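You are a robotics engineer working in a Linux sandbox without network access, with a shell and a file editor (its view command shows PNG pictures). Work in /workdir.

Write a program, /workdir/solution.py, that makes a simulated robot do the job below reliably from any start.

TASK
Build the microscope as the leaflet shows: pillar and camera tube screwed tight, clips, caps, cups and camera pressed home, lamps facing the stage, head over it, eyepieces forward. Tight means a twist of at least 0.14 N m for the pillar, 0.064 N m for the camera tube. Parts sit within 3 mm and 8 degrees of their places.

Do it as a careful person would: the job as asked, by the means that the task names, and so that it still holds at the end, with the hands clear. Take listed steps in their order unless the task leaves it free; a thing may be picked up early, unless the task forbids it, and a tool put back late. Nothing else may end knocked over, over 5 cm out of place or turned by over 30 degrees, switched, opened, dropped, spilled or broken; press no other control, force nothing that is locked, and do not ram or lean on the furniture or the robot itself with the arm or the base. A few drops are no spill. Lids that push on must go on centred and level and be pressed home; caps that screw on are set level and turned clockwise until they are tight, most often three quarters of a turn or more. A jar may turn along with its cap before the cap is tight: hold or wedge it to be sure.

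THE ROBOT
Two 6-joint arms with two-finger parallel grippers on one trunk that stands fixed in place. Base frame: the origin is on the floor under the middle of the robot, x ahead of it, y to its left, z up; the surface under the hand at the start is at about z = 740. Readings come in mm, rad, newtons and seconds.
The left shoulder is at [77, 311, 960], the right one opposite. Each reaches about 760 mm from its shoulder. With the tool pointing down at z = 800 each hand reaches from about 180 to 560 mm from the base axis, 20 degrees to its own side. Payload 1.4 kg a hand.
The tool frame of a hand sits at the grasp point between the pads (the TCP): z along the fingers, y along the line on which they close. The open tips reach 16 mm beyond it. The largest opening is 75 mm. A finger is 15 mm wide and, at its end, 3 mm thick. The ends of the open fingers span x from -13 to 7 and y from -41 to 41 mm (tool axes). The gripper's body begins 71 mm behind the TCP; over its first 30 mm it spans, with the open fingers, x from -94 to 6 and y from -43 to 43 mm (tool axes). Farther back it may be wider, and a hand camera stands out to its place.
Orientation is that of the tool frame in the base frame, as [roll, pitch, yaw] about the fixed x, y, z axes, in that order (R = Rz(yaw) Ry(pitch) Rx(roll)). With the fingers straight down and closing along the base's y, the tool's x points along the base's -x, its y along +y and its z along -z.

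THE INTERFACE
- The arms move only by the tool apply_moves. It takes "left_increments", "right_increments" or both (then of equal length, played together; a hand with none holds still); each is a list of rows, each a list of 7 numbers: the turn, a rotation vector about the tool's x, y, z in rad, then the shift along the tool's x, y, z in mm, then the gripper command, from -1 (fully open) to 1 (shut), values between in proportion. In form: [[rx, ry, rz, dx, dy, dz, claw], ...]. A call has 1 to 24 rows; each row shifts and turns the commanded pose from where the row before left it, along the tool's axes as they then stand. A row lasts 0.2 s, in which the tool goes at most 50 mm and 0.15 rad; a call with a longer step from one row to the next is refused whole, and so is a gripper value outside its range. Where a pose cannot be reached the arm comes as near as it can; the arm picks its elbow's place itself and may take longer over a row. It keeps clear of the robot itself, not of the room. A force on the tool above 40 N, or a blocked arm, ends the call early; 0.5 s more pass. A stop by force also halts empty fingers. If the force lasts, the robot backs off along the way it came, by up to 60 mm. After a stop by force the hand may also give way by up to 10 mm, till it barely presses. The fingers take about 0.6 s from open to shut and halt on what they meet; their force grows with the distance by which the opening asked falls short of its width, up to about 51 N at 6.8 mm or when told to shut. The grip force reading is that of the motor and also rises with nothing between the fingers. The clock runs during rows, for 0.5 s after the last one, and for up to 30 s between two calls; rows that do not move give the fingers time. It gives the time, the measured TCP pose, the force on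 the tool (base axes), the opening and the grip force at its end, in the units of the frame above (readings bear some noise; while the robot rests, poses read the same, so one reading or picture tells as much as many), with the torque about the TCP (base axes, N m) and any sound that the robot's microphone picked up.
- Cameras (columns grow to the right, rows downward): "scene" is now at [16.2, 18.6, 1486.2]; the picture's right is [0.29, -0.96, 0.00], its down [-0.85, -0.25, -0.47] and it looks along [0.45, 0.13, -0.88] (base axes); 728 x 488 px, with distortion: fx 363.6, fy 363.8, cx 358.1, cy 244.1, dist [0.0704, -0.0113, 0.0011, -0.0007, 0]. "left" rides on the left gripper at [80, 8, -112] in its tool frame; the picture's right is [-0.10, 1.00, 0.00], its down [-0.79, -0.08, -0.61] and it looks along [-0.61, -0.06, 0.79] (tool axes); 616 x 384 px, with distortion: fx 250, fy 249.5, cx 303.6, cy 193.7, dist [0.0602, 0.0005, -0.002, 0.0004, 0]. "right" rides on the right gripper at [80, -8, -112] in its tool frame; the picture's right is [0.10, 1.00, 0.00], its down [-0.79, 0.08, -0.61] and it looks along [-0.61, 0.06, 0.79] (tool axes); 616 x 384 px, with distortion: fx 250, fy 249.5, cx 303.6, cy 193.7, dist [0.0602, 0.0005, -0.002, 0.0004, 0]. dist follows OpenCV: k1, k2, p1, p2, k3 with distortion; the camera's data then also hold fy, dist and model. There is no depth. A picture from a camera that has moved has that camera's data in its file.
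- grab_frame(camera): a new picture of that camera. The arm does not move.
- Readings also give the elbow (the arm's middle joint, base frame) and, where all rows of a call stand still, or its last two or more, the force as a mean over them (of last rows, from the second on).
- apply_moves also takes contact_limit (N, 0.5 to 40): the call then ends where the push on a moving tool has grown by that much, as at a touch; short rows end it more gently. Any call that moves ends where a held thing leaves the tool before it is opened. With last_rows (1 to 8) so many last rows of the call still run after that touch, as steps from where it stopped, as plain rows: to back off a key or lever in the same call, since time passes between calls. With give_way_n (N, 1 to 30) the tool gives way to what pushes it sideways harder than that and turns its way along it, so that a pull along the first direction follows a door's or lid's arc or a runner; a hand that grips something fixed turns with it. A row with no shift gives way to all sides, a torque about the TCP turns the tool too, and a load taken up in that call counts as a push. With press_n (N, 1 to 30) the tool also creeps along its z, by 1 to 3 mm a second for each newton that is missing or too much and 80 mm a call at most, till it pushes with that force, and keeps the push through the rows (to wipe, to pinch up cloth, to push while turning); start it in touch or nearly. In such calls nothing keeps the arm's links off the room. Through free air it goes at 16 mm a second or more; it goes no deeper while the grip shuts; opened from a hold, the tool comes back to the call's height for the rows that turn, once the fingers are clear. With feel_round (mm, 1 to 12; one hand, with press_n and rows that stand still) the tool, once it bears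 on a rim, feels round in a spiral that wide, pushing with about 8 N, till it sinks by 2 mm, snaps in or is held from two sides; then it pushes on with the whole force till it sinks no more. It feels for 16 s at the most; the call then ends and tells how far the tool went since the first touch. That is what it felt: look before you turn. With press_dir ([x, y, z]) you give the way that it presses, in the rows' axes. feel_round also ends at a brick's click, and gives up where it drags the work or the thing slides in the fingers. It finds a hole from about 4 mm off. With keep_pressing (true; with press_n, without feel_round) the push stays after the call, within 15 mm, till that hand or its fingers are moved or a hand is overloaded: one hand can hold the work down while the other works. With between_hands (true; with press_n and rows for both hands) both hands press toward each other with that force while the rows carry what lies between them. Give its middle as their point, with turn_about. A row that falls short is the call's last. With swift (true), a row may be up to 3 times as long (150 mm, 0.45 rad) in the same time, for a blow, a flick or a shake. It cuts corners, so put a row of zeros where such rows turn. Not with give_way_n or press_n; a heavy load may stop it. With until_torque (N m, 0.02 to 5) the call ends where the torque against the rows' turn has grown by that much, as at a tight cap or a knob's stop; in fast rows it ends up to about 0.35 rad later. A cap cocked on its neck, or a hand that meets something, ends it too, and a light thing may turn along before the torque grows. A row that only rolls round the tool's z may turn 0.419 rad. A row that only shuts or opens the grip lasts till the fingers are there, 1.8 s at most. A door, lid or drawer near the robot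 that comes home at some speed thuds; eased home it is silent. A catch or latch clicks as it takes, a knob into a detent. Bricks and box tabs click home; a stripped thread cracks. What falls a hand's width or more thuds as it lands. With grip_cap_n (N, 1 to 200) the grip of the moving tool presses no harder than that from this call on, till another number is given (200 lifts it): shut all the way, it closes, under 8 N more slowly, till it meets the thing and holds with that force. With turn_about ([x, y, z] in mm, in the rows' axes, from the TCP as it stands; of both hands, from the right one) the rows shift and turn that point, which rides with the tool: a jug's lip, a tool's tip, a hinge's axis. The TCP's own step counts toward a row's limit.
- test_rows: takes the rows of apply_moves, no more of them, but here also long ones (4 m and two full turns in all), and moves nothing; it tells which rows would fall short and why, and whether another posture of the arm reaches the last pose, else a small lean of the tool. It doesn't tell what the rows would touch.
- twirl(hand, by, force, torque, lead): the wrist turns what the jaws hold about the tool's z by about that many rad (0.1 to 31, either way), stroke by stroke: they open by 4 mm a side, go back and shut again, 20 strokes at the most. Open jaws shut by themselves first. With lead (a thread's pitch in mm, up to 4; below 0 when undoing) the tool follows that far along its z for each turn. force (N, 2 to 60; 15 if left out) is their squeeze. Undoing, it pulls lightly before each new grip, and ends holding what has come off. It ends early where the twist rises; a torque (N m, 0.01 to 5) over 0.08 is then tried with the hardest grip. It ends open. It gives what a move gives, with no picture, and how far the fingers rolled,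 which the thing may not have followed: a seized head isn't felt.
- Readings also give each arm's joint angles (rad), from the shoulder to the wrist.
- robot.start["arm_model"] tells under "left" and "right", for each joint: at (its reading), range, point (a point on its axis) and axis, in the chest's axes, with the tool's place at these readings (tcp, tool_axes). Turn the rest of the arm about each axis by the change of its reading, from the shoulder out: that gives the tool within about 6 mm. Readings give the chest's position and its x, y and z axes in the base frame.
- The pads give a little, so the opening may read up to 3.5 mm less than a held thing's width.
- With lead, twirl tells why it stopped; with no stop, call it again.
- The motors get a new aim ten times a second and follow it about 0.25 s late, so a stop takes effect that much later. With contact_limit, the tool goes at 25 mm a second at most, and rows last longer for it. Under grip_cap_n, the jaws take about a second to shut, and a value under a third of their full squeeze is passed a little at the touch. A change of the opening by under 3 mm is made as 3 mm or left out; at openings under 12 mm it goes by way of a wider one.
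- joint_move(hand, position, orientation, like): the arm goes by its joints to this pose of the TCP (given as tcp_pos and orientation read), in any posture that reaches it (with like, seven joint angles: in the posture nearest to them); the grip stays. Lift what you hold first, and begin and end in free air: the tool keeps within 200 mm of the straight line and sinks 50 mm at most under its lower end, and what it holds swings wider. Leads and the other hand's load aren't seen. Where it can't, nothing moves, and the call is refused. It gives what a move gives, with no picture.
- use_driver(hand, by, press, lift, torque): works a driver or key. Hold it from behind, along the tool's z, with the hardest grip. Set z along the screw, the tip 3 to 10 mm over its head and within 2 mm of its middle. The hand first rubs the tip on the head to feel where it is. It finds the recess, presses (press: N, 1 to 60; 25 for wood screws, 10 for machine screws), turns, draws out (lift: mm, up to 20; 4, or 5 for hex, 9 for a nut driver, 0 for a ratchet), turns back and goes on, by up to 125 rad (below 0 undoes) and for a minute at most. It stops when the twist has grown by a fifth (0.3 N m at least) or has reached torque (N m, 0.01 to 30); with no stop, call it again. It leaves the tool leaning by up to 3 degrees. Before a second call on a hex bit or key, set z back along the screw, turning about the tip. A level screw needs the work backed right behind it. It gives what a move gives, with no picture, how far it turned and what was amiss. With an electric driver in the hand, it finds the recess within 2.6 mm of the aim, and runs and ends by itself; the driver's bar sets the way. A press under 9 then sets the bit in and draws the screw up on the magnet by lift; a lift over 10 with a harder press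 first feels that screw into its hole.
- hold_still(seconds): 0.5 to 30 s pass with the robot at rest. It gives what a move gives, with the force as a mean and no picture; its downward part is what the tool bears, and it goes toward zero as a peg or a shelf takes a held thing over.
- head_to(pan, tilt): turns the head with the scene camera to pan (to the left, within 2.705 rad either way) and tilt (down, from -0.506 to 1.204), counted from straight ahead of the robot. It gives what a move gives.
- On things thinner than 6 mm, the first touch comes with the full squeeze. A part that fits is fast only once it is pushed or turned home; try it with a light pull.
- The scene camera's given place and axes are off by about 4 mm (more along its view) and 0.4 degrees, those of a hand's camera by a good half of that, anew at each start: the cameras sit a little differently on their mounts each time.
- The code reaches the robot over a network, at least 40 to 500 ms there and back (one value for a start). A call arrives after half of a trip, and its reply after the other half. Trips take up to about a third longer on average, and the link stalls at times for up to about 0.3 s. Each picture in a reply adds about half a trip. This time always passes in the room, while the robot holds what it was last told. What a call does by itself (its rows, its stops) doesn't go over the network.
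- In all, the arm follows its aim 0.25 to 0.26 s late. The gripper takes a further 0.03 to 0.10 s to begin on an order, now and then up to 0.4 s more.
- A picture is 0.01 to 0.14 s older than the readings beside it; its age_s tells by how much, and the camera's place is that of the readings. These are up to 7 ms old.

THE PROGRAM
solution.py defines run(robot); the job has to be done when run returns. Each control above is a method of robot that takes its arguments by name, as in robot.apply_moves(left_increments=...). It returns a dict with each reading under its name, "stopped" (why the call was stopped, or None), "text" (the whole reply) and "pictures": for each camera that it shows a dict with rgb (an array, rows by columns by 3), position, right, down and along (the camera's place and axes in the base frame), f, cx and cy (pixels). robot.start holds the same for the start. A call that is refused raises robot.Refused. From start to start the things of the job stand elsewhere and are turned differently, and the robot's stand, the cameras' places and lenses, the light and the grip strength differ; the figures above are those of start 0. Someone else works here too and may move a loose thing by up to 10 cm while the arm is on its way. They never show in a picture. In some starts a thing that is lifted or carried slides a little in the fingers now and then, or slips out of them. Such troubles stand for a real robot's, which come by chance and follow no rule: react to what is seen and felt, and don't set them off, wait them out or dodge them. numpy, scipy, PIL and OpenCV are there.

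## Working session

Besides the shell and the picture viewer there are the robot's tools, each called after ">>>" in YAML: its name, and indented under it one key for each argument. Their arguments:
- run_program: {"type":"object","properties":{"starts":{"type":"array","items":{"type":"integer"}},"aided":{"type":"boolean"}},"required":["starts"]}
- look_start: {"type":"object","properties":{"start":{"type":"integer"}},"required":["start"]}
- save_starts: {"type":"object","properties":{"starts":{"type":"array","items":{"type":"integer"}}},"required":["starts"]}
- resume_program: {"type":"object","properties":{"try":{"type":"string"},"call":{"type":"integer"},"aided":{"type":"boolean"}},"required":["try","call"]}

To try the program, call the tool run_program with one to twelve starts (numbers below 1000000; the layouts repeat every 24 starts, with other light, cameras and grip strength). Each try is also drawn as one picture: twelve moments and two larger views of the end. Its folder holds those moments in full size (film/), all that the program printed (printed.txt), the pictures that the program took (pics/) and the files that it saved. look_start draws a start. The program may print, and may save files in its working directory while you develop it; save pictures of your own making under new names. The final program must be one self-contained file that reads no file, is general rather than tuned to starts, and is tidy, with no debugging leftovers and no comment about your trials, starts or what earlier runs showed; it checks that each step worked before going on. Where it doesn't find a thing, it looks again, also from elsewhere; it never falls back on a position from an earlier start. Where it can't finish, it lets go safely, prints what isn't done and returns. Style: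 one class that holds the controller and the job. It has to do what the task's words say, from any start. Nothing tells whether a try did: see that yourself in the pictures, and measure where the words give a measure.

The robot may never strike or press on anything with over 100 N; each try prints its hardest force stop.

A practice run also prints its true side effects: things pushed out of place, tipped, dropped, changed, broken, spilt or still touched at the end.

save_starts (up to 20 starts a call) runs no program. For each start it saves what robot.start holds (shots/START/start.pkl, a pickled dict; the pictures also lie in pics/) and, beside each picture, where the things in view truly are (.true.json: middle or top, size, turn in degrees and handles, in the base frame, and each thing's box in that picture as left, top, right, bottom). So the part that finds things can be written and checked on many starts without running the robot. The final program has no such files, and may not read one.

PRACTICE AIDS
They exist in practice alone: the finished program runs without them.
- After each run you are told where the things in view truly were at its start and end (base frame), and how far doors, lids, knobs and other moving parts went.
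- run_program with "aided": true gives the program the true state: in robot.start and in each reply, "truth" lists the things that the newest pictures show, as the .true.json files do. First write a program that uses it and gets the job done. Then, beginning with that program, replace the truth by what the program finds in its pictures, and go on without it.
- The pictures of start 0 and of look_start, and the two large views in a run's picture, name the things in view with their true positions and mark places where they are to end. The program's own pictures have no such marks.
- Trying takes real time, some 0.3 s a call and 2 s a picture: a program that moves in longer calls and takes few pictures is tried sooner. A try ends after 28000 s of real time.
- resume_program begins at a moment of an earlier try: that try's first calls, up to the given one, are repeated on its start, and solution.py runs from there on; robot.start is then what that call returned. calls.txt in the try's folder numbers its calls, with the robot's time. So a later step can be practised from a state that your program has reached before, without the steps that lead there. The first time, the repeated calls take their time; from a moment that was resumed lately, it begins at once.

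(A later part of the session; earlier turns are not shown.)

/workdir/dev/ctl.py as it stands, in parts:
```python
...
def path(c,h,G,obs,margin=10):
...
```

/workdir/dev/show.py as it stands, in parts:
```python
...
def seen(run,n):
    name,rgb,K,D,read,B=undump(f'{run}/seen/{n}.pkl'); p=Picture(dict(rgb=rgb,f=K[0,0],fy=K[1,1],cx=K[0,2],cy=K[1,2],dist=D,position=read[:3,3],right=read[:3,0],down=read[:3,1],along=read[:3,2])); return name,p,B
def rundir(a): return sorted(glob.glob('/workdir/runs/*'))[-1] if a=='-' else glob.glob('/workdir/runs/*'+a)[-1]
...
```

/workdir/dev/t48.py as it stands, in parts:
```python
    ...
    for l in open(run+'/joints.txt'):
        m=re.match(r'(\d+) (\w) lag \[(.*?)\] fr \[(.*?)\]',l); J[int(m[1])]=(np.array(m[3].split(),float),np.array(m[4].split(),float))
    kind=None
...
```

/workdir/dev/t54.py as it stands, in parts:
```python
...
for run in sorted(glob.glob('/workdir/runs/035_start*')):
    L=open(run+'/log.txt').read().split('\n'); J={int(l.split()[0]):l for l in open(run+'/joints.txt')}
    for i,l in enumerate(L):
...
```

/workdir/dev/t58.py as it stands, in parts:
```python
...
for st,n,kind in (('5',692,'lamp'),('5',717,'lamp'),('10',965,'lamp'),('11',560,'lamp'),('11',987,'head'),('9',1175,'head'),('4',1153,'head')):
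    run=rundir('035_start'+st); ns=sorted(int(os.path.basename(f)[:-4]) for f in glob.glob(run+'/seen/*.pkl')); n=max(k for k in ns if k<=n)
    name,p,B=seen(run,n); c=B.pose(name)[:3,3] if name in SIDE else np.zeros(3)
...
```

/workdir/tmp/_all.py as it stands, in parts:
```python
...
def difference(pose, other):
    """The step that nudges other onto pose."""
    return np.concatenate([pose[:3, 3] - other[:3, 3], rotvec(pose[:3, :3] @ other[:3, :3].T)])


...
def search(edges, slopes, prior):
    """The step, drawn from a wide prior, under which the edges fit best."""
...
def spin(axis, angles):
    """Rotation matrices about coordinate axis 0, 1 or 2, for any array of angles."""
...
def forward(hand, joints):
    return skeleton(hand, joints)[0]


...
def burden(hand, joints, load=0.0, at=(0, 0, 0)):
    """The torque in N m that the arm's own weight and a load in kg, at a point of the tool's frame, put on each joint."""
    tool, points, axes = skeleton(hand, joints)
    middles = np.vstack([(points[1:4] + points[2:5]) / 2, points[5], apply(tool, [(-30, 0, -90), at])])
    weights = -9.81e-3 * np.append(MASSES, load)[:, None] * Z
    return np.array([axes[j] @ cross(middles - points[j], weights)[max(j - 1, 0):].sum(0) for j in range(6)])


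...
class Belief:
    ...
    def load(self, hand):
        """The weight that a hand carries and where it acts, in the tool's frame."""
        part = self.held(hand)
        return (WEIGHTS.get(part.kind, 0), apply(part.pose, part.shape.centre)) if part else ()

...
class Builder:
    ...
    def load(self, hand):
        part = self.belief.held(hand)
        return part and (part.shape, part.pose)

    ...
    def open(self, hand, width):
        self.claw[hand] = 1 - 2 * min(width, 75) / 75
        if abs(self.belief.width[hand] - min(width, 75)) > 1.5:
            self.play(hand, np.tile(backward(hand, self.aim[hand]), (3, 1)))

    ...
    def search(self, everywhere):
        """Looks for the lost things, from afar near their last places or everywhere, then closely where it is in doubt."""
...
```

```bash
cd /workdir; for r in runs/03[3456]_start*; do grep -H -E "plan head|grasp head" $r/log.txt | cut -c1-150 | sed 's/runs\///; s/log.txt//' | head -4; grep -A1 "grasp head" $r/log.txt | grep STOP | cut -c1-100| head -2; done
```

```text
033_start0/:1685 plan head 3.59 ((left 45.13))
033_start0/:1697 plan head 5.05 ((left 15.01))
033_start0/:1705 plan head 3.79 ((left 67.62))
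033_start0/:1718 plan head 5.82 ((right 44.89))
033_start1/:1116 plan head 0.81 ((right 37.87))
033_start1/:1129 grasp head [-0.0 0.1 -1.3|-0.1 0.4 0.2] 55.80 56.00
033_start1/:1316 grasp head [-0.1 0.1 1.1|-0.1 0.2 0.0] 55.80 56.00
033_start12/:585 grasp head [0.2 0.5 -0.6|-0.4 0.3 -0.1] 56.00 56.00
033_start12/:635 grasp head [0.3 0.5 -1.0|0.0 -0.1 0.2] 56.00 56.00
033_start12/:661 grasp head [1.1 0.1 1.3|0.1 0.2 -0.0] 56.00 56.00
033_start12/:693 grasp head [-1.1 -1.4 -1.8|-0.2 0.3 0.1] 55.60 56.00
033_start13/:1343 plan head 4.20 ((left 74.79))
033_start13/:1355 grasp head [0.5 -1.3 1.4|0.8 -0.2 1.7] 56.10 56.00
033_start13/:1373 plan head 4.70 ((right 97.59))
033_start13/:1382 grasp head [0.3 -0.9 -0.5|-0.5 0.5 -0.0] 55.80 56.00
033_start16/:691 plan head 14.18 ((right 50.69) (left 67.32))
033_start16/:703 grasp head [-0.5 1.8 -0.3|0.1 -0.1 -0.0] 51.20 50.00
033_start16/:785 plan head 5.03 ((left 67.30))
033_start16/:797 plan head 5.29 ((left 59.80))
033_start18/:1172 plan head 5.01 ((right 53.07))
033_start18/:1184 grasp head [-0.2 0.4 0.1|-0.2 0.4 0.1] 55.90 56.00
033_start18/:1214 plan head 3.99 ((right 83.39))
033_start18/:1214 plan head 3.38 ((right 37.50) (left 37.45))
033_start3/:1241 plan head 0.85 ((right 37.88))
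033_start3/:1252 grasp head [-0.9 -0.7 -1.2|-0.4 0.6 -0.2] 55.90 56.00
033_start3/:1469 grasp head [0.4 0.1 -1.1|0.3 0.7 0.1] 55.90 56.00
033_start3/:1485 grasp head [-0.1 0.7 -1.2|0.5 0.4 0.1] 55.90 56.00
033_start4/:1254 plan head 7.56 ((right 67.24))
033_start4/:1265 grasp head [-0.7 0.3 -0.9|0.5 -0.0 0.1] 35.90 36.00
033_start4/:1290 plan head 5.09 ((right 74.72))
033_start4/:1302 grasp head [-0.6 -0.1 -1.0|-0.1 0.1 0.4] 55.90 56.00
033_start6/:896 grasp head [1.0 1.1 -1.1|-0.1 0.1 -0.0] 61.90 58.80
033_start6/:921 grasp head [0.4 0.6 -0.1|0.6 0.6 1.0] 62.30 58.80
033_start6/:948 grasp head [-0.1 -0.2 -0.9|-0.2 1.4 -0.4] 56.40 56.00
033_start6/:1029 grasp head [-0.7 -0.2 -1.5|-0.4 0.6 0.0] 0.70 56.00
033_start8/:1754 plan head 5.12 ((right 75.07))
033_start8/:1767 grasp head [0.9 -0.8 -1.1|0.1 -0.6 -0.4] 55.80 56.00
033_start8/:1772 plan head 6.85 ((right 75.09))
033_start8/:1786 plan head 4.04 ((right 90.11))
   STOP 1768 stopped in row 11 (right hand): the arm was blocked; the commanded pose is now the meas
035_start10/:1360 plan head 8.32 ((right 58.40))
035_start10/:1373 grasp head [-0.3 -0.2 -1.6|0.3 0.3 0.6] 29.70 30.00
035_start10/:1421 grasp head [-0.8 -1.3 -0.8|-1.0 -0.1 -0.4] 55.80 56.00
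035_start10/:1436 grasp head [-0.8 -0.6 1.4|0.4 0.2 -0.1] 55.90 56.00
035_start11/:916 plan head 9.85 ((right 66.46) (right 90.13))
035_start11/:938 plan head 10.83 ((right 51.46) (right 75.06))
035_start11/:958 plan head 10.57 ((right 51.46) (right 75.11))
035_start11/:971 grasp head [0.0 0.8 -1.2|-0.3 0.9 -0.0] 55.80 56.00
035_start15/:1342 plan head 8.15 ((right 67.53))
035_start15/:1353 grasp head [1.2 0.0 0.6|-0.1 -0.1 -0.1] 36.00 36.00
035_start15/:1423 grasp head [0.7 0.7 -1.8|0.2 0.3 0.2] 29.80 30.00
035_start15/:1441 grasp head [0.8 -0.2 0.3|-0.6 0.3 -0.2] 55.80 56.00
035_start19/:1028 plan head 11.25 ((right 90.44))
035_start19/:1041 grasp head [-0.5 0.1 -1.6|0.8 0.0 0.6] 29.60 30.00
035_start19/:1048 plan head 4.35 ((left 67.11))
035_start19/:1066 plan head 7.18 ((left 15.89))
   STOP 1094 stopped in row 13 (left hand): the arm was blocked; the commanded pose is now the measu
035_start20/:1097 plan head 1.37 ((right 30.34))
035_start20/:1111 grasp head [0.4 1.6 -0.2|-0.1 1.2 -0.1] 56.00 56.00
035_start20/:1298 grasp head [0.7 -0.1 -0.0|0.2 0.0 0.2] 56.00 56.00
035_start20/:1320 grasp head [-0.5 0.5 -1.3|0.4 -0.1 0.1] 56.00 56.00
035_start21/:1064 plan head 1.83 ((right 37.78))
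035_start21/:1074 grasp head [-0.2 0.2 -0.8|-0.0 0.7 -0.3] 55.90 56.00
035_start21/:1273 grasp head [0.1 1.1 -0.0|1.2 0.7 0.3] 55.90 56.00
035_start21/:1527 grasp head [0.5 -0.2 1.5|-0.6 -0.2 0.5] 35.90 36.00
035_start22/:978 plan head 8.80 ((right 60.52))
035_start22/:988 grasp head [-0.1 -1.0 -0.4|-0.4 1.5 -0.9] 56.00 56.00
035_start22/:1031 grasp head [0.7 -0.2 0.6|-0.0 0.4 -0.0] 55.90 56.00
035_start22/:1195 grasp head [0.9 0.0 -1.1|-0.1 0.2 -0.0] 55.90 56.00
035_start23/:1285 plan head 4.14 ((left 44.79))
035_start23/:1297 grasp head [0.1 -0.0 0.7|0.2 0.3 -0.2] 55.90 56.00
035_start23/:1337 grasp head [1.4 0.7 0.7|-0.0 0.1 -0.0] 55.90 56.00
035_start23/:1365 grasp head [0.6 -0.6 -0.9|-0.1 0.0 -0.1] 55.80 56.00
035_start4/:1093 plan head 6.61 ((right 44.59))
035_start4/:1103 grasp head [1.2 -0.6 0.7|0.0 -0.0 -0.3] 55.90 56.00
035_start4/:1148 grasp head [0.7 1.0 0.8|0.3 0.4 0.3] 55.90 56.00
035_start4/:1168 grasp head [0.9 0.0 -1.2|-0.2 0.6 0.0] 29.60 30.00
035_start5/:1050 plan head 6.08 ((right 82.97))
035_start5/:1062 grasp head [1.1 1.4 -0.0|0.1 -0.2 0.0] 29.80 30.00
035_start5/:1109 plan head 5.10 ((right 90.28))
035_start5/:1121 grasp head [-1.4 0.1 0.9|-0.0 0.1 -0.1] 35.80 36.00
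035_start9/:1157 plan head 0.91 ((left 7.78))
035_start9/:1175 plan head 3.51 ((left 7.78))
035_start9/:1175 plan head 4.85 ((left 15.28))
035_start9/:1185 grasp head [0.1 -0.5 0.5|-0.4 -0.7 -0.1] 55.80 56.00
036_start0/:1227 grasp head [-0.3 0.1 0.3|-0.0 0.1 -0.1] 55.80 56.00
036_start0/:1356 plan head 4.08 ((left 60.07))
036_start0/:1366 grasp head [1.4 0.9 -0.4|0.4 0.1 -0.2] 55.80 56.00
036_start0/:1409 grasp head [0.5 0.1 0.6|-0.4 -0.0 0.1] 55.80 56.00
036_start1/:1021 plan head 1.37 ((right 30.30))
036_start1/:1038 grasp head [0.9 -0.1 1.0|-0.1 -0.1 0.1] 55.80 56.00
036_start1/:1220 grasp head [0.1 -0.7 -0.4|1.2 0.9 -0.1] 55.80 56.00
036_start1/:1587 grasp head [1.1 -0.8 -3.1|-0.2 0.1 0.2] 55.80 56.00
036_start12/:1347 plan head 1.58 ((right 38.07))
036_start12/:1363 grasp head [-0.8 -1.2 -0.8|-0.9 0.5 -0.3] 55.60 56.00
036_start12/:1535 grasp head [0.7 0.1 -0.6|0.7 0.3 0.1] 56.00 56.00
036_start12/:1878 grasp head [0.4 -0.7 -0.7|-0.0 -0.1 -0.0] 36.00 36.00
036_start13/:1516 plan head 4.38 ((left 74.80))
036_start13/:1526 grasp head [0.4 -0.5 -0.9|0.6 0.2 1.1] 55.80 56.00
036_start13/:1568 grasp head [-0.2 0.0 -1.1|0.1 0.1 0.2] 55.80 56.00
036_start13/:1589 grasp head [-0.4 -1.6 -0.0|0.1 0.0 0.1] 36.00 36.00
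036_start16/:1033 plan head 19.34 ((right 74.87) (left 59.92))
036_start16/:1051 grasp head [0.4 0.2 -1.8|-0.0 0.0 0.0] 36.00 36.00
036_start16/:1081 plan head 8.46 ((right 90.42))
036_start16/:1097 plan head 8.47 ((right 75.35))
   STOP 1052 stopped in row 12 (right hand): the arm was blocked; the commanded pose is now the meas
036_start17/:1007 plan head 4.09 ((left 59.82))
036_start17/:1017 grasp head [-0.3 -0.1 -0.4|-0.0 -0.4 -0.1] 55.70 56.00
036_start17/:1063 grasp head [0.8 -0.2 1.1|0.0 -0.1 -0.2] 55.70 56.00
036_start17/:1239 grasp head [0.5 -0.5 -1.6|0.3 -0.3 0.1] 56.00 56.00
036_start18/:1105 plan head 5.47 ((right 52.68))
036_start18/:1117 grasp head [-0.2 0.6 1.6|0.4 -0.6 0.0] 55.90 56.00
036_start18/:1160 grasp head [-0.1 -0.8 -0.4|0.1 0.2 0.0] 36.10 36.00
036_start18/:1183 grasp head [0.1 -1.0 -1.1|0.1 0.3 -0.1] 55.90 56.00
036_start2/:1195 plan head 1.18 ((right 30.31))
036_start2/:1210 grasp head [1.1 -0.0 1.3|-0.0 0.0 0.2] 55.80 56.00
036_start2/:1380 grasp head [1.1 -0.2 -1.4|-0.9 0.8 -0.1] 56.20 56.00
036_start2/:1652 grasp head [-0.5 -0.7 -0.9|0.1 0.0 0.2] 36.00 36.00
036_start3/:1145 plan head 1.36 ((right 30.45))
036_start3/:1162 grasp head [-0.6 -0.2 0.1|-0.3 0.9 -0.2] 55.90 56.00
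036_start3/:1344 grasp head [0.3 0.1 0.7|0.7 1.2 -0.0] 55.90 56.00
036_start3/:1898 grasp head [0.4 -0.3 -0.1|-0.4 0.1 -0.4] 35.90 36.00
036_start6/:1136 plan head 8.58 ((right 58.96) (right 67.61))
036_start6/:1148 grasp head [0.7 -0.2 -1.1|-0.1 0.0 0.1] 62.10 58.80
036_start6/:1164 plan head 9.94 ((right 58.96) (right 67.63))
036_start6/:1179 grasp head [-0.6 0.8 -0.6|-0.4 0.5 -0.4] 55.90 56.00
   STOP 1180 stopped in row 12 (right hand): the arm was blocked; the commanded pose is now the meas
036_start7/:1329 plan head 10.52 ((right 58.96) (right 60.26))
036_start7/:1350 grasp head [0.7 -1.1 -1.0|-0.4 1.1 -1.2] 57.40 56.00
036_start7/:1367 plan head 3.94 ((right 60.25))
036_start7/:1376 grasp head [0.2 -0.3 -1.9|-0.5 -0.1 -0.0] 55.90 56.00
036_start8/:1582 plan head 5.74 ((right 75.59))
036_start8/:1593 grasp head [1.5 -0.4 0.3|-0.1 -0.1 -0.1] 55.80 56.00
036_start8/:1609 plan head 7.45 ((right 75.63))
036_start8/:1619 grasp head [1.4 -0.4 1.0|-0.3 -0.1 -0.2] 55.80 56.00
   STOP 1594 stopped in row 9 (right hand): the held thing left the tool; the commanded pose is now 
   STOP 1620 stopped in row 12 (right hand): the arm was blocked; the commanded pose is now the meas
```

```bash
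cd /workdir; grep -h -B1 "was blocked" runs/03[3456]_start*/log.txt | grep -v TROUBLE | cut -c1-140 | head -50
```

```text
806 SEARCH False (head)
   STOP 816 stopped in row 9 (right hand): the arm was blocked; the commanded pose is now the measured one
--
384 push 15 [-1.7  0.3  1.6] [-1.3 -0.3 14.7]
   STOP 385 stopped in row 3 (right hand): the arm was blocked (hand on something outside); the commanded pose is now the measured one
--
338 push 12 [ 0.1  3.9 -0.5] [-10.    3.9  15.4]
   STOP 339 stopped in row 3 (left hand): the arm was blocked; the commanded pose is now the measured one
--
354 stamped 9 [3.5 -5.5 -1.5|-1.1 -1.9 -0.2] [-1.8  2.   9.8]
   STOP 355 stopped in row 3 (left hand): the arm was blocked (hand on something outside); the commanded pose is now the measured one
--
388 stamped 9 [5.8 -3.6 -0.6|-1.2 -2.2 0.1] [ 3.5 -3.4  7.8]
   STOP 389 stopped in row 3 (left hand): the arm was blocked (hand on something outside); the commanded pose is now the measured one
--
409 stamped 9 [7.2 -3.2 0.9|-1.0 -2.2 -0.3] [ 3.  -0.9  9.8]
   STOP 410 stopped in row 3 (left hand): the arm was blocked (hand on something outside); the commanded pose is now the measured one
--
424 stamped 6 [3.8 -3.6 3.3|-0.9 -1.7 -0.1] [ 1.6 -0.4  4.1]
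   STOP 425 stopped in row 3 (left hand): the arm was blocked (hand on something outside); the commanded pose is now the measured one
--
550 push 9 [0.1 3.1 0.4] [-4.   2.3 13.2]
   STOP 551 stopped in row 3 (left hand): the arm was blocked; the commanded pose is now the measured one
--
565 stamped 9 [5.6 -3.4 -2.5|-1.2 -2.1 -0.1] [-1.8  0.   6.6]
   STOP 566 stopped in row 3 (left hand): the arm was blocked (hand on something outside); the commanded pose is now the measured one
--
580 stamped 6 [2.9 1.0 -0.2|0.3 -1.4 0.0] [-2.8 -0.9  7.1]
   STOP 581 stopped in row 3 (right hand): the arm was blocked (hand on something outside); the commanded pose is now the measured one
--
598 stamped 12 [9.2 -2.2 -6.6|-0.5 -2.0 0.1] [ 2.  -1.1 10.4]
   STOP 599 stopped in row 3 (left hand): the arm was blocked (hand on something outside); the commanded pose is now the measured one
--
614 stamped 9 [7.6 1.6 -6.1|0.1 -1.9 0.3] [-3.6 -1.4  7.5]
   STOP 615 stopped in row 3 (right hand): the arm was blocked (hand on something outside); the commanded pose is now the measured one
--
640 stamped 9 [5.7 -0.7 -2.4|-1.1 -2.0 -0.2] [ 1.6 -1.6  9.3]
   STOP 641 stopped in row 3 (left hand): the arm was blocked (hand on something outside); the commanded pose is now the measured one
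--
699 swivel -145.94 26.12 0.40
   STOP 701 stopped in row 7 (left hand): the arm was blocked (forearm on something outside); the commanded pose is now the measured one
--
1267 held 0.72 35.90
   STOP 1268 stopped in row 24 (right hand): the arm was blocked; the commanded pose is now the measured one
--
1307 held 0.48 55.90
   STOP 1310 stopped in row 18 (right hand): the arm was blocked; the commanded pose is now the measured one
   STOP 1313 stopped in row 9 (right hand): the arm was blocked; the commanded pose is now the measured one
--
1341 held 0.54 55.90
```

```bash
cd /workdir; cat dev/t60.py | head -30; sed -n 1,60p dev/mock.py
```

```text
from show import *
def state(st,k=0):
    run=rundir(st); ns=sorted(int(os.path.basename(f)[6:-4]) for f in glob.glob(run+'/state_*.pkl')); return undump(f'{run}/state_{ns[k]}.pkl')[1]
if __name__=='__main__':
  d=state('035_start4'); B=d['belief']; base=B.of('base')[0]; print(base.pose[:3,3])
  for seat in leaflet_steps()[3]:
    seat.parent=base; part=B.of('lamp')[0]; spaces=[Space(B,h,[part],True) for h in SIDE]; print('seat',(B.pose(base)@seat.pose)[:3,3]); g=Grips.of('lamp'); N=len(g.tools)
    for stop in seat_stops(B,part,seat):
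        stop.rate(spaces,False); c0=stop.costs.min(); stop.rate(spaces,True); i=stop.costs.argmin()
        y=rotvec(inverse(B.pose(base)@seat.pose)@stop.poses[0])[2]/DEG
        print('%4.0f %.1f %.1f n%d %s'%(y,c0,stop.costs.min(),np.isfinite(stop.costs).sum(),'LR'[i//N]),g.points[i%N],'%.0f'%(angle((stop.poses[0]@g.tools[i%N])[:3,2],-Z)/DEG),end=' | ')
    print()
  d=state('035_start19'); B=d['belief']; print([(t.pose[:3,3].round(),t.pose[2,:3].round(2)) for t in B.of('clip')],B.mat)
  T=pickle.load(open(rundir('035_start19')+'/truth.pkl','rb')); print({(tuple(x['centre']),x['tilt']) for k in sorted(T)[:25] for x in T[k] if 'clip' in x['name']})
"mock.py RUN state: runs the job from a saved state in a perfect kinematic world (smoke test of code paths)"
from show import *
import traceback
run=rundir(sys.argv[1]); n,d=undump(f'{run}/state_{sys.argv[2]}.pkl')
start=pickle.load(open('/workdir/shots/0/start.pkl','rb'))
class Mock:
    class Refused(Exception): pass
    def __init__(s,reads): s.start=dict(start); s.q=dict(reads); s.w={h:75. for h in SIDE}; s.n=0; s.start=s.reply()
    def reply(s):
        r=dict(start); r.update(stopped=None,text=''); s.n+=1
        for h in SIDE:
            q=s.q[h]*np.where([1,0,0,0,1,1],-SIDE[h],1); T=forward(h,s.q[h])
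            r[h+'_joint angles']=[q[0],q[1],0,q[2],q[3],q[4]+math.pi/2,q[5]]; r[h+'_tcp_pos']=T[:3,3]; r[h+'_orientation']=Rotation.from_matrix(T[:3,:3]).as_euler('xyz'); r[h+'_width']=s.w[h]
            r[h+'_wrist_torque']=np.zeros(3); r[h+'_wrist_force']=np.zeros(3)
        return r
    def apply_moves(s,**k):
        for h in SIDE:
            if h+'_increments' in k:
                T=b.aim[h]
                for row in k[h+'_increments']: T=T@frame(row[3:6],rot(np.array(row[:3])))
                q=backward(h,T); lag=q-b.lead(h,q)-b.belief.push[h]*(1/STIFFNESS+b.belief.errors[b.belief.span(h,FLEX)])-s.q[h]; f=b.friction(h,q); s.q[h]=s.q[h]+lag-np.clip(lag,-f,f)
                s.w[h]=(1-row[6])*37.5 if row[6]<1 else (s.want if 'grip_cap_n' in k else s.w[h])
        return s.reply()
    def joint_move(s,**k): return s.reply()
    def grab_frame(s,camera):
        p=dict(start['pictures'][camera])
        if camera in SIDE:
            C=forward(camera,s.q[camera])@inverse(tool_pose(start,camera))@Picture(p).read; p.update(position=C[:3,3],right=C[:3,0],down=C[:3,1],along=C[:3,2])
        return {'pictures':{camera:p}}
Belief.observe=lambda s,name,pic,thing,least=0,extra=None: 0.8 if extra is None else (0.8,50,np.zeros(6))
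class M(Builder):
    def note(s,*w):
        if w[0] in os.environ.get('SAY','TROUBLE,TROUBLE in recovery,plan,stroke,inspected,bedded,room').split(','): print(s.robot.n,*w,flush=True)
    def spy(s,*a): return ''
    spy_on=spy
    def survey(s): pass
    def push(s,*a): super().push(*a); return 0
    def is_in(s,*a): super().is_in(*a); return True
    def twist(s,*a): return -1
    def grasp(s,part,leg,squeeze=None): s.robot.want=leg.width-1; return super().grasp(part,leg,squeeze)
    def press(s,seat,push): push(np.array([3.,3])); s.snapped=seat.fast=True
b=M(Mock(d['belief'].read)); b.__dict__.update({k:v for k,v in d.items() if k in('belief','steps','gripped')}); b.take(b.robot.start); b.aim={h:forward(h,b.belief.read[h]) for h in SIDE}
for st in b.steps:
    for seat in st: seat.flaw='x'
if len(sys.argv)>3: exec(sys.argv[3])
t0=time.time(); b.work(); print('calls',b.robot.n,'cpu',time.time()-t0)
```

```bash
cd /workdir/dev; cat > t68.py <<'EOF'
"lead of head carries, blocked or not"
from show import *
import re
for run in sorted(glob.glob('/workdir/runs/03[356]_start*')):
    L=open(run+'/log.txt').read(); J={int(l.split()[0]):l for l in open(run+'/joints.txt')}
    bl=[int(m) for m in re.findall(r'STOP (\d+) .*(?:blocked|left the tool)',L)]
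    ns=[int(m) for m in re.findall(r'(?m)^(\d+) grasp head',L)]
    if not ns: continue
    fs=sorted(int(os.path.basename(f)[:-4]) for f in glob.glob(run+'/seen/*.pkl')); out=[]
    for n in fs:
        if not any(0<n-g<40 for g in ns): continue
        try: name,p,B=seen(run,n)
        except Exception as e: break
        t=B.of('head')[0]
        if t.holder in('left','right'):
            h=t.holder; r=B.read[h]; lead=(burden(h,r)-burden(h,r,*B.load(h)))/STIFFNESS
            k=max(x for x in J if x<n and J[x].split()[1]==h[0]); lag=np.array(re.search(r'lag \[(.*?)\]',J[k])[1].split(),float)/1e3
            d=difference(forward(h,r+lead+lag),forward(h,r)); out.append((np.linalg.norm(d[:3]),np.linalg.norm(d[3:]),n,lag[3]))
    s=''
    for b in bl:
        if b in J and any(0<b-g<60 for g in ns): s+=' B%d%s'%(b,re.search(r'lag (\[.*?\])',J[b])[1].replace('.','').replace('  ',' '))
    if out or s: print(run[-11:],'max %.0f mm %.2f rad at %d lag3 %.3f'%max(out) if out else '',s[:200])
EOF
python t68.py
```

```text
/033_start0 max 74 mm 0.30 rad at 1778 lag3 -0.086 
/033_start1 max 69 mm 0.19 rad at 1131 lag3 -0.025 
033_start12 max 61 mm 0.19 rad at 663 lag3 -0.032  B816[ 2 -0 1 1 3 -1] B820[-0 -1 1 -0 1 0]
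033_start13 max 137 mm 0.36 rad at 1426 lag3 -0.126  B1359[-0 26 19 30 16 4]
033_start16 max 136 mm 0.31 rad at 705 lag3 -0.066 
033_start18 max 109 mm 0.30 rad at 1194 lag3 -0.096 
/033_start3 max 70 mm 0.18 rad at 1254 lag3 -0.021  B1277[ 1 1 -0 -0 1 1]
/033_start4 max 120 mm 0.31 rad at 1307 lag3 -0.096  B1268[-0 28 19 40 -2 -2] B1310[ 1 31 19 35 -4 1] B1313[ 1 29 18 30 -4 2] B1343[ 1 28 19 34 5 -1] B1344[ 0 28 18 30 3 -1]
/033_start6 max 130 mm 0.29 rad at 950 lag3 -0.058 
/033_start8 max 77 mm 0.16 rad at 1804 lag3 0.052  B1768[-1 31 17 38 -0 1]
035_start10 max 71 mm 0.17 rad at 1375 lag3 -0.008 
035_start11 max 87 mm 0.21 rad at 973 lag3 -0.025 
035_start15 max 80 mm 0.24 rad at 1355 lag3 -0.045 
035_start19 max 82 mm 0.18 rad at 1043 lag3 -0.037  B1044[ 1 62 45 81  9 -55] B1045[ 0 62 44 85  8 -54] B1046[ 0 61 44 82  6 -56] B1047[ -0 60 44 81  8 -53] B1048[ 0 56 42 66  9 -43] B1050[ 2 40 39 81  9 -32] B1094[ 0 72 47 99 -16 -13] B1095[ -0 69 46
035_start20 max 49 mm 0.12 rad at 1113 lag3 -0.001 
035_start21 max 47 mm 0.13 rad at 1076 lag3 -0.011 
035_start22 max 74 mm 0.18 rad at 990 lag3 -0.007 
035_start23 max 48 mm 0.14 rad at 1299 lag3 -0.008 
/035_start4 max 46 mm 0.14 rad at 1105 lag3 -0.019 
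/035_start5 max 98 mm 0.26 rad at 1064 lag3 -0.046 
/035_start9 max 28 mm 0.08 rad at 1187 lag3 0.012 
/036_start0 max 67 mm 0.18 rad at 1229 lag3 -0.025 
/036_start1 max 48 mm 0.13 rad at 1040 lag3 -0.003 
036_start12 max 45 mm 0.13 rad at 1365 lag3 -0.005 
036_start13 max 81 mm 0.24 rad at 1531 lag3 -0.067 
036_start16 max 44 mm 0.18 rad at 1201 lag3 -0.028  B1052[ 1 63 35 55 -26  7]
036_start17 max 58 mm 0.17 rad at 1019 lag3 -0.021 
036_start18 max 61 mm 0.19 rad at 1119 lag3 -0.030 
/036_start2 max 45 mm 0.13 rad at 1212 lag3 -0.007 
/036_start3 max 47 mm 0.13 rad at 1164 lag3 -0.012 
/036_start6 max 37 mm 0.14 rad at 1224 lag3 -0.022  B1180[ 1 62 36 55 -9 0]
/036_start7 max 63 mm 0.16 rad at 1352 lag3 -0.017 
/036_start8 max 85 mm 0.19 rad at 1706 lag3 -0.003  B1594[ 1 75 45 99 1 -1] B1620[-0 68 43 86 0 -2] B1621[-1 66 42 80 0 -2] B1622[ 1 65 43 76 1 -2] B1623[ 0 63 42 76 0 -2] B1624[-0 62 39 74 2 -3]
```

```bash
cd /workdir/dev; cat > t69.py <<'EOF'
"when do seated lamps / head / arm truly turn"
from show import *
import re
for run in sorted(glob.glob('/workdir/runs/03[56]_start*')):
    T=pickle.load(open(run+'/truth.pkl','rb')); L=open(run+'/log.txt').read()
    done=[(int(a),b) for a,b in re.findall(r'(?m)^(\d+) == (?:DONE|FAILED) (\w+)',L)]
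    n0=[a for a,b in done if b=='lamp']
    if len(n0)<2: continue
    last={}; out=[]; by=None
    for n in sorted(T):
        bs=[x for x in T[n] if x['name'].endswith('base')]
        if bs: by=bs[0]
        if n<n0[1]-3: continue
        for x in T[n]:
            if x['name']=='spot lamp' and x['centre'][2]>800:
                d=spin(2,-by['yaw']*DEG)@(np.array(x['centre'])-by['centre']); side=int(np.sign(d[1] if abs(d[1])>abs(d[0]) else d[0]))
                y=(x['yaw']-by['yaw']+180)%360-180; y=abs(y)-50.9
                if side not in last or abs(y-last[side])>2.5: out.append('%d:%s%+d %+.0f'%(n,next((b for a,b in done if a>=n),'end')[:5],side,y)); last[side]=y
    print(run[-11:],' | '.join(out)[:330]); print('      ',re.findall(r'(?m)^\d+ inspected.*',L)[:1])
EOF
python t69.py | cut -c1-340 | grep -v '^ *\[\]'
```

```text
035_start10 
       ['1890 inspected ((head -2.03) (arm -5.02) (camera -0.75) (lamp 4.65) (lamp -3.90) (clip 0.47) (clip -0.27))']
035_start11 
       ['1490 inspected ((head -1.78) (arm 2.65) (camera -3.83) (lamp 4.47) (lamp -4.36) (clip -0.78) (clip -5.56))']
035_start14 
035_start15 
035_start19 
035_start20 
       ['1568 inspected ((head -0.16) (arm -3.62) (camera 0.95) (lamp 4.71) (lamp -5.06) (clip 2.15) (clip 5.09))']
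035_start21 
       ['1516 inspected ((head -5.10) (arm -2.39) (camera -1.68) (lamp 4.68) (lamp -4.42) (clip 1.89) (clip 1.81))']
035_start22 
       ['1478 inspected ((head -5.75) (arm -3.00) (camera -0.44) (lamp -4.92) (lamp 3.92) (clip 1.57) (clip 0.02))']
035_start23 
       ['2048 inspected ((head -89.92) (arm 56.93) (camera 12.27) (lamp 4.92) (lamp -4.69) (clip 1.65) (clip 1.11))']
/035_start4 
/035_start5 
       ['1638 inspected ((head -1.84) (arm 31.20) (camera 1.02) (lamp -4.88) (lamp 5.91) (clip -1.80) (clip -0.82))']
/035_start9 
/036_start0 
       ['1872 inspected ((head -0.08) (arm -1.02) (lamp 5.15) (lamp -5.34) (clip -18.16) (clip 4.47))']
/036_start1 
       ['1480 inspected ((head -2.16) (arm -5.43) (lamp -5.11) (lamp 5.34) (clip 0.45) (clip -17.50))']
036_start12 
       ['1829 inspected ((head 1.26) (arm -7.02) (lamp -5.18) (lamp 5.81) (clip 4.97) (clip -4.29))']
036_start13 
       ['2060 inspected ((head -29.73) (arm 7.53) (lamp 3.64) (lamp -5.08) (clip 11.83) (clip -1.03))']
036_start16 
036_start17 
036_start18 
/036_start2 
       ['1622 inspected ((head -0.35) (arm -3.74) (lamp -0.84) (lamp 6.05) (clip -3.06) (clip 0.93))']
/036_start3 
       ['1804 inspected ((head -1.18) (arm -8.83) (lamp -4.82) (lamp 6.35) (clip 4.79) (clip -8.12))']
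/036_start6 
       ['1754 inspected ((head -1.68) (arm 4.90) (lamp 5.86) (lamp -5.17) (clip 0.89) (clip 1.66))']
/036_start7 
       ['1872 inspected ((head -0.64) (arm -4.20) (lamp 5.60) (lamp -6.33) (clip -0.78) (clip -13.08))']
/036_start8 
       ['2269 inspected ((head -0.60) (arm 4.03) (lamp -4.76) (lamp 4.28) (clip -11.97) (clip -7.48))']
```

```bash
cd /workdir; sed -n 1,93p src/f_belief.py; sed -n 116,247p src/f_belief.py
```

```text
# ---------------------------------------------------------------- what is known of the arms and the things

OFFSET, FLEX, LASH, PLAY, FOOT, MOUNT = (slice(i, i + 6) for i in range(0, 36, 6))
PLAY_SPREAD = np.array([0.8, 0.9, 1.2, 2, 2, 2]) * 1e-3
ARM_ERRORS = np.concatenate([np.zeros(6), [0, 0.8, 0.3, 7.4, 9, 0], [-1.5, -0.5, -0.1, -0.5, 0, -1], np.zeros(18)]) * 1e-3
ARM_SPREAD = np.concatenate([[0.02, 0.02, 0.02, 0.05, 0.03, 0.04], [0, 0.001, 0.002, 0.005, 0.007, 0], np.full(6, 0.001),
                             PLAY_SPREAD, [14, 10, 8, 0.004, 0.006, 0.004], [1.8, 1.8, 2.5, 0.004, 0.004, 0.004]])
SCENE_SPREAD = np.array([4, 4, 7, 0.008, 0.008, 0.008])
FIRST = {"left": 0, "right": 36, "scene": 72, "things": 78}
KIT = ["leaflet", "base", "wide tray", "small tray", "head", "arm", "pillar", "sleeve", "camera", "plate", "filter",
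       "tube", "eyepiece", "eyepiece", "cup", "cup", "cap", "lamp", "lamp", "clip", "clip"]
NOWHERE = frame([-1e4, 0, -1e4])


def both(axes):
    return np.kron(np.eye(2), axes[:3, :3])


def doubt(shift, turn):
    """The covariance of a step with these deviations in mm and degrees, one number or three for each."""
    return np.diag(np.concatenate([np.broadcast_to(shift, 3), np.broadcast_to(turn, 3) * DEG]) ** 2)


class Thing:
    """A part or a fixture. Its pose counts from its holder: the room (None), a hand's name or another thing."""

    def __init__(self, kind):
        self.kind, self.shape, self.pose, self.holder = kind, SHAPES[kind], NOWHERE, None
        self.seat, self.pinched, self.last, self.clues, self.sure, self.turns = None, None, None, [], False, 0.0

    @property
    def lost(self):
        return self.holder is None and self.pose[2, 3] < 0


class Belief:
    """One Kalman filter over the errors of the arms and the cameras and the poses of all things."""

    def __init__(self):
        self.things, self.errors = [Thing(kind) for kind in KIT], np.concatenate([ARM_ERRORS, ARM_ERRORS, np.zeros(6)])
        self.covariance = np.diag(np.concatenate([ARM_SPREAD, ARM_SPREAD, SCENE_SPREAD, np.zeros(6 * len(KIT))]) ** 2)
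        self.read, self.width, self.mounts, self.greens, self.mat, self.floor = {}, {}, {}, {}, None, TABLE
        self.failed = []
        self.way, self.push = ({hand: np.zeros(6) for hand in SIDE} for _ in range(2))

    def span(self, owner, part=slice(0, 6)):
        first = FIRST[owner] if isinstance(owner, str) else FIRST["things"] + 6 * self.things.index(owner)
        return slice(first + part.start, first + part.stop)

    def take_reading(self, hand, joints, width):
        """An arm's play changes as it moves, so what was learnt of it fades."""
        kept = math.exp(-np.linalg.norm(joints - self.read.get(hand, joints)) / 0.35)
        span = self.span(hand, PLAY)
        self.errors[span] *= kept
        self.covariance[span] *= kept
        self.covariance[:, span] *= kept
        self.covariance[span, span] += (1 - kept ** 2) * np.diag(PLAY_SPREAD ** 2)
        self.way[hand] = np.clip(self.way[hand] + (joints - self.read.get(hand, joints)) / 0.0015, -1, 1)
        self.read[hand], self.width[hand] = joints, width

    def distrust(self, name, share=1 / 3):
        """Allows that a camera stands off its known place; a hand's only for as long as its arm stays near this posture."""
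        span, spread_ = (self.span(name, PLAY), ARM_SPREAD[OFFSET]) if name in SIDE else (self.span(name), SCENE_SPREAD)
        self.covariance[span, span] += np.diag(share * spread_) ** 2

    def arms(self):
        return {hand: (self.read[hand], self.width[hand], self.way[hand], self.push[hand]) for hand in SIDE}

    def recall(self, arms):
        """Takes the arms to be as they were at another time."""
        for hand, (read, width, way, push) in arms.items():
            self.take_reading(hand, read, width)
            self.way[hand], self.push[hand] = way, push

    def state(self):
        return self.errors.copy(), self.covariance.copy(), [thing.pose for thing in self.things], self.arms()

    def restore(self, state):
        self.recall(state[3])
        self.errors, self.covariance = state[0].copy(), state[1].copy()
        for thing, pose in zip(self.things, state[2]):
            thing.pose = pose

    def of(self, *kinds):
        return [thing for thing in self.things if thing.kind in kinds]

    def held(self, hand):
        return next((thing for thing in self.things if thing.holder == hand), None)

    def torques(self, hand, read):
        """What weighs on an arm's joints: itself, its load and the push that it gives."""
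        return burden(hand, read, *self.load(hand)) - self.push[hand]

        if isinstance(owner, str):
            joints, foot = self.posture(owner), self.foot(owner)
            pose, moves = foot @ forward(owner, joints), both(foot) @ jacobian(owner, joints)
            slopes[:, self.span(owner, OFFSET)] = slopes[:, self.span(owner, PLAY)] = moves
            slopes[:, self.span(owner, FLEX)] = moves * self.torques(owner, self.read[owner])
            slopes[:, self.span(owner, LASH)] = moves * self.way[owner]
            slopes[:, self.span(owner, FOOT)] = lever(pose[:3, 3] - shoulder(owner))
            return pose, slopes
        holder, slopes = self.locate(owner.holder)
        pose = holder @ owner.pose
        slopes = lever(pose[:3, 3] - holder[:3, 3]) @ slopes
        slopes[:, self.span(owner)] += both(pose)
        return pose, slopes

    def pose(self, owner):
        if owner is None:
            return np.eye(4)
        if isinstance(owner, str):
            return self.foot(owner) @ forward(owner, self.posture(owner))
        return self.pose(owner.holder) @ owner.pose

    def camera(self, name, picture):
        if name == "scene":
            pose, slopes, span = picture.read, np.zeros((6, len(self.covariance))), self.span(name)
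        else:
            tool, slopes = self.locate(name)
            mount = self.mounts.setdefault(name, inverse(forward(name, self.read[name])) @ picture.read)
            pose, span = tool @ mount, self.span(name, MOUNT)
            slopes = lever(pose[:3, 3] - tool[:3, 3]) @ slopes
        slopes[:, span] += both(pose)
        return pose @ nudged(np.eye(4), self.errors[span]), slopes

    def place(self, thing, pose, covariance=np.zeros((6, 6))):
        """Sets a thing down in the room; the covariance is that of a step of its middle, in the room's axes."""
        thing.holder = None
        self.pin(thing, pose, 0)
        self.loosen(thing, covariance)

    def loosen(self, thing, covariance, step=np.zeros(6)):
        """Allows that a thing has moved against its holder; counted as a step of its middle in the room's axes."""
        own = lever(-thing.shape.middle) @ both(self.pose(thing)).T
        self.covariance[self.span(thing), self.span(thing)] += own @ covariance @ own.T
        thing.pose = thing.pose @ nudged(np.eye(4), own @ step)

    def in_grip(self, part, shift, turn, roll=0):
        """The covariance of a step of a held part's middle, for deviations at the pinched point in the tool's axes.

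        A part that is held by a thin round stem may also roll about it."""
        pose, on_stem = self.pose(part), part.kind in ("clip", "lamp") and np.hypot(*part.pinched[:2]) < 1
        moves = lever(pose[:3, :3] @ (part.shape.middle - part.pinched))
        slides, rolls = moves @ both(self.pose(part.holder)), moves[:, 3:] @ pose[:3, 2] * roll * DEG * on_stem
        return slides @ doubt(shift, turn) @ slides.T + np.outer(rolls, rolls)

    def pin(self, thing, pose, covariance):
        """Sets a thing's pose against its holder afresh; the covariance is that of a step in its own frame."""
        span, thing.pose = self.span(thing), pose
        self.covariance[span] = self.covariance[:, span] = 0
        self.covariance[span, span] = covariance

    def hand_over(self, thing, holder):
        """From now on a thing rides with another holder."""
        (pose, slopes), (base, base_slopes), span = self.locate(thing), self.locate(holder), self.span(thing)
        change = np.eye(len(self.covariance))
        change[span] = both(pose).T @ (slopes - lever(pose[:3, 3] - base[:3, 3]) @ base_slopes)
        self.covariance = change @ self.covariance @ change.T
        thing.holder, thing.pose = holder, inverse(base) @ pose

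    def update(self, slopes, information, gradient, floor):
        """Takes in evidence on the step that slopes stand for, which is never better than floor."""
        shared = self.covariance @ slopes.T
        gain = shared @ np.linalg.inv(np.eye(len(slopes)) + information @ (slopes @ shared + floor))
        change = gain @ gradient
        self.covariance -= gain @ information @ shared.T
        self.covariance = (self.covariance + self.covariance.T) / 2
        self.errors += change[:FIRST["things"]]
        for thing in self.things:
            thing.pose = thing.pose @ nudged(np.eye(4), change[self.span(thing)])

    def constrain(self, slopes, wanted, deviation):
        """Takes in that the steps which slopes stand for have these values."""
        information = np.diag(1 / np.broadcast_to(deviation, len(slopes)) ** 2)
        self.update(slopes, information, information @ wanted, 0)

    def between(self, thing, other, point):
        """The slopes of a thing's step against another thing or a hand, taken at a point of the room."""
        (a, slopes), (b, other_slopes) = self.locate(thing), self.locate(other)
        return lever(point - a[:3, 3]) @ slopes - lever(point - b[:3, 3]) @ other_slopes

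    def scene(self, *hands):
        """The shapes and poses of all things, then of the four fingers, then of the rest of the robot."""
        fingers, rest = [], [(TRUNK, np.eye(4))]
        for hand in hands or SIDE:
            tool, joints = self.pose(hand), apply(self.foot(hand), skeleton(hand, self.posture(hand))[1])
            fingers += [(FINGERS[way], tool @ frame(way * self.width[hand] / 2 * Y)) for way in (1, -1)]
            rest += [(link, frame(a, rot(swing(Z, b - a)))) for link, a, b in zip(LINKS, joints[1:], joints[2:])]
            rest.append((GRIPPER, tool))
        return [(thing.shape, self.pose(thing)) for thing in self.things] + fingers + rest

    def observe(self, name, picture, thing, least=0.42, extra=None):
        """Fits a thing, or with thing = 0 or 1 a finger of the camera's hand, and learns from it if it fits.

        Gives the share of its edges that were found, or None if it is out of sight. With extra, the thing may have
        moved by a step of that covariance, and nothing is learnt: the share comes with their number and the step."""
        scene, (camera, camera_slopes) = self.scene(), self.camera(name, picture)
        if isinstance(thing, Thing):
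            index, (pose, slopes) = self.things.index(thing), self.locate(thing)
        else:
            index, (tool, slopes) = len(self.things) + 2 * list(SIDE).index(name) + thing, self.locate(name)
            pose = scene[index][1]
            slopes = lever(pose[:3, 3] - tool[:3, 3]) @ slopes
        shape = scene[index][0]
        slopes = slopes - lever(pose[:3, 3] - camera[:3, 3]) @ camera_slopes
        sight = apply(pose, shape.middle) - camera[:3, 3]
        blur = 0.2 + 0.12 * np.linalg.norm(sight) / picture.lens[0, 0]
        floor = doubt(blur, blur / shape.radius / DEG)
        floor[:3, :3] += np.outer(sight, sight) * (blur / shape.radius) ** 2
        to_origin = lever(-pose[:3, :3] @ shape.middle)
        floor = to_origin @ floor @ to_origin.T
        prior = slopes @ self.covariance @ slopes.T + floor + (0 if extra is None else to_origin @ extra @ to_origin.T)
        fit = align(picture, camera, scene, index, prior)
        if fit is None:
            return None
        step, information, gradient, share, count = fit
        if extra is not None:
            return share, count, lever(pose[:3, :3] @ shape.middle) @ step
        if step @ np.linalg.solve(prior, step) > 40:
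            return 0.0
        if share > least:
            self.update(slopes, information, gradient, floor)
        return share
```

```bash
cd /workdir/dev; python - <<'EOF'
from show import *
import re
for st in ('036_start1','036_start12','036_start3','035_start21'):
    run=rundir(st); T=pickle.load(open(run+'/truth.pkl','rb')); L=open(run+'/log.txt').read()
    done=[(int(a),b) for a,b in re.findall(r'(?m)^(\d+) == (?:DONE|FAILED) (\w+)',L)]
    last=None; out=[]; by=None; cur={}
    for n in sorted(T):
        bs=[x for x in T[n] if x['name'].endswith('base')]
        if bs: by=bs[0]
        for x in T[n]:
            if 'lamp' in x['name'] and x['tilt']<8 and np.linalg.norm(np.subtract(x['centre'],by['centre'])[:2])<100:
                d=spin(2,-by['yaw']*DEG)@(np.array(x['centre'])-by['centre']); side=int(np.sign(d[0]))
                v=(round((x['yaw']-by['yaw']+180)%360-180),x['tilt'],x['centre'][2])
                if cur.get(side)!=v: out.append('%d%s%+d:%d t%d z%d'%(n,next((b for a,b in done if a>=n),'end')[:3],side,*v)); cur[side]=v
    print(st,' | '.join(out)[:900])
    print([l[:110] for l in L.split('\n') if 'confirm lamp' in l][:8])
EOF
```

```text
036_start1 599lam-1:-26 t1 z812 | 603lam-1:-25 t0 z804 | 609lam-1:-24 t0 z792 | 618lam-1:-24 t3 z788 | 643lam-1:49 t5 z787 | 668lam+1:-51 t1 z811 | 672lam+1:-51 t2 z800 | 681lam+1:-51 t0 z788 | 689lam+1:-51 t4 z787 | 689lam-1:50 t5 z787 | 735pil+1:-51 t5 z787 | 863pil+1:-53 t5 z787 | 863pil-1:54 t5 z787 | 900sle-1:55 t5 z787 | 940arm+1:-54 t5 z787 | 1058hea-1:55 t6 z787 | 1067hea+1:-54 t6 z787 | 1067hea-1:56 t6 z787 | 1094tub+1:-55 t6 z787 | 1157tub+1:-56 t6 z787 | 1157tub-1:57 t6 z787 | 1515cli-1:58 t6 z787 | 1539lam+1:-52 t5 z787 | 1539lam-1:57 t6 z787 | 1559lam-1:53 t5 z787 | 1564hea+1:-53 t5 z787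 | 1595hea-1:54 t5 z787
['618 confirm lamp 0.81 [ 0.1  0.4 -0.4] tilt 2.88 yaw -73.38', '643 confirm lamp 0.82 [-0.   1.  -0.6] tilt 4.21 yaw -0.42', '689 confirm lamp 0.63 [-0.2  0.9 -0. ] tilt 5.05 yaw -1.11 ~[0. 0. 0.] t0/0 y-85.0 z760.0', '692 confirm lamp 0.82 [-0.   0.9  0. ] tilt 4.33 yaw 0.18', '1539 confirm lamp 0.77 [ 0.4  0.8 -0.1] tilt 4.49 yaw -1.46', '1559 confirm lamp 0.81 [-0.   0.6  0.1] tilt 4.51 yaw 1.41']
036_start12 884lam-1:-9 t1 z813 | 888lam-1:-9 t1 z806 | 899lam-1:-8 t0 z792 | 908lam-1:-8 t4 z788 | 923lam-1:49 t5 z787 | 977lam+1:54 t1 z812 | 981lam+1:54 t0 z804 | 999lam+1:53 t1 z788 | 1008lam+1:53 t5 z787 | 1042lam+1:-51 t5 z787 | 1190pil+1:-54 t5 z787 | 1190pil-1:52 t5 z787 | 1230sle-1:53 t5 z787 | 1296arm+1:-55 t5 z787 | 1347cap-1:54 t5 z787 | 1393hea+1:-55 t6 z787 | 1442tub+1:-56 t6 z787 | 1462tub-1:55 t5 z787 | 1472tub-1:55 t6 z787 | 1511tub-1:56 t6 z787 | 1850lam+1:-51 t5 z787 | 1869lam-1:51 t5 z787 | 1886hea+1:-52 t5 z787 | 1886hea-1:52 t5 z787
['908 confirm lamp 0.80 [ 0.2  0.4 -0.2] tilt 3.14 yaw -58.78', '923 confirm lamp 0.83 [-0.1  0.9 -0.5] tilt 4.18 yaw -2.29', '1008 confirm lamp 0.73 [-0.4  0.6 -0.1] tilt 5.03 yaw 104.55', '1042 confirm lamp 0.82 [ 0.3  2.7 -1.4] tilt 5.12 yaw 0.40', '1045 confirm lamp 0.81 [-0.2  1.8 -0.9] tilt 4.91 yaw 0.03', '1850 confirm lamp 0.79 [-0.   0.7 -0.4] tilt 4.19 yaw -0.26', '1869 confirm lamp 0.80 [ 0.2  0.8 -0.2] tilt 4.69 yaw 0.72']
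036_start3 700lam-1:34 t2 z813 | 704lam-1:34 t2 z806 | 711lam-1:35 t1 z788 | 719lam-1:34 t6 z787 | 737lam-1:51 t5 z787 | 790lam+1:41 t1 z814 | 794lam+1:40 t1 z808 | 800lam+1:40 t1 z788 | 808lam+1:40 t5 z787 | 833lam+1:-49 t4 z787 | 876pil+1:-49 t5 z787 | 876pil-1:52 t5 z787 | 982pil+1:-50 t5 z787 | 982pil-1:54 t5 z787 | 1018sle+1:-51 t5 z787 | 1018sle-1:55 t5 z787 | 1058arm-1:55 t6 z787 | 1142cap+1:-52 t5 z787 | 1142cap-1:56 t6 z787 | 1229tub+1:-53 t5 z787 | 1278tub+1:-54 t5 z787 | 1323tub+1:-55 t5 z787 | 1462cam+1:-55 t6 z787 | 1504eye+1:-56 t6 z787 | 1822lam-1:51 t5 z787 | 1826hea-1:52 t5 z787 | 1880hea-1:53 t5 z787 | 1918hea-1:54 t5 z787
['719 confirm lamp 0.82 [0.3 0.7 0. ] tilt 5.37 yaw -15.45', '737 confirm lamp 0.78 [-0.   0.9 -0.1] tilt 4.65 yaw -0.21', '808 confirm lamp 0.73 [-0.4  0.5 -0. ] tilt 5.19 yaw 90.60', '833 confirm lamp 0.77 [ 0.1  1.4 -0.7] tilt 3.92 yaw 2.35', '1822 confirm lamp 0.74 [ 0.4  1.  -0.4] tilt 4.71 yaw 0.98']
035_start21 612lam-1:50 t1 z812 | 616lam-1:51 t1 z804 | 625lam-1:51 t0 z792 | 634lam-1:51 t4 z788 | 651lam+1:-80 t0 z814 | 655lam+1:-80 t1 z805 | 662lam+1:-80 t0 z794 | 671lam-1:51 t4 z787 | 671lam+1:-78 t5 z787 | 676lam-1:52 t4 z787 | 676lam+1:-80 t4 z787 | 690lam+1:-51 t4 z788 | 726pil-1:52 t5 z787 | 726pil+1:-51 t4 z787 | 733pil+1:-52 t4 z787 | 901pil-1:56 t6 z787 | 901pil+1:-56 t6 z787 | 1555lam+1:-55 t5 z787 | 1576lam-1:51 t5 z787
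['634 confirm lamp 0.86 [-0.4  0.8 -0.1] tilt 3.54 yaw -0.13 ~[ 0.  -0.7 -0.9] t4/4 y-45.0 z788.0', '671 confirm lamp 0.85 [ 0.4  0.6 -0.2] tilt 3.25 yaw -29.68 ~[ 1.3 -0.8  0. ] t3/5 y-174.0 z787.0', '690 confirm lamp 0.83 [ 0.5  0.7 -0.1] tilt 3.47 yaw 0.09 ~[-0.8 -0.2 -0.9] t3/4 y-147.0 z788.0', '1555 confirm lamp 0.76 [-0.2  1.1 -0.1] tilt 5.54 yaw -2.68 ~[-0.1 -0.3 -0.6] t6/5 y-151.0 z787.0', '1576 confirm lamp 0.80 [-0.  1.  0.] tilt 4.88 yaw -0.05 ~[ 0.4 -0.3 -0.3] t5/5 y-45.0 z787.0']
```

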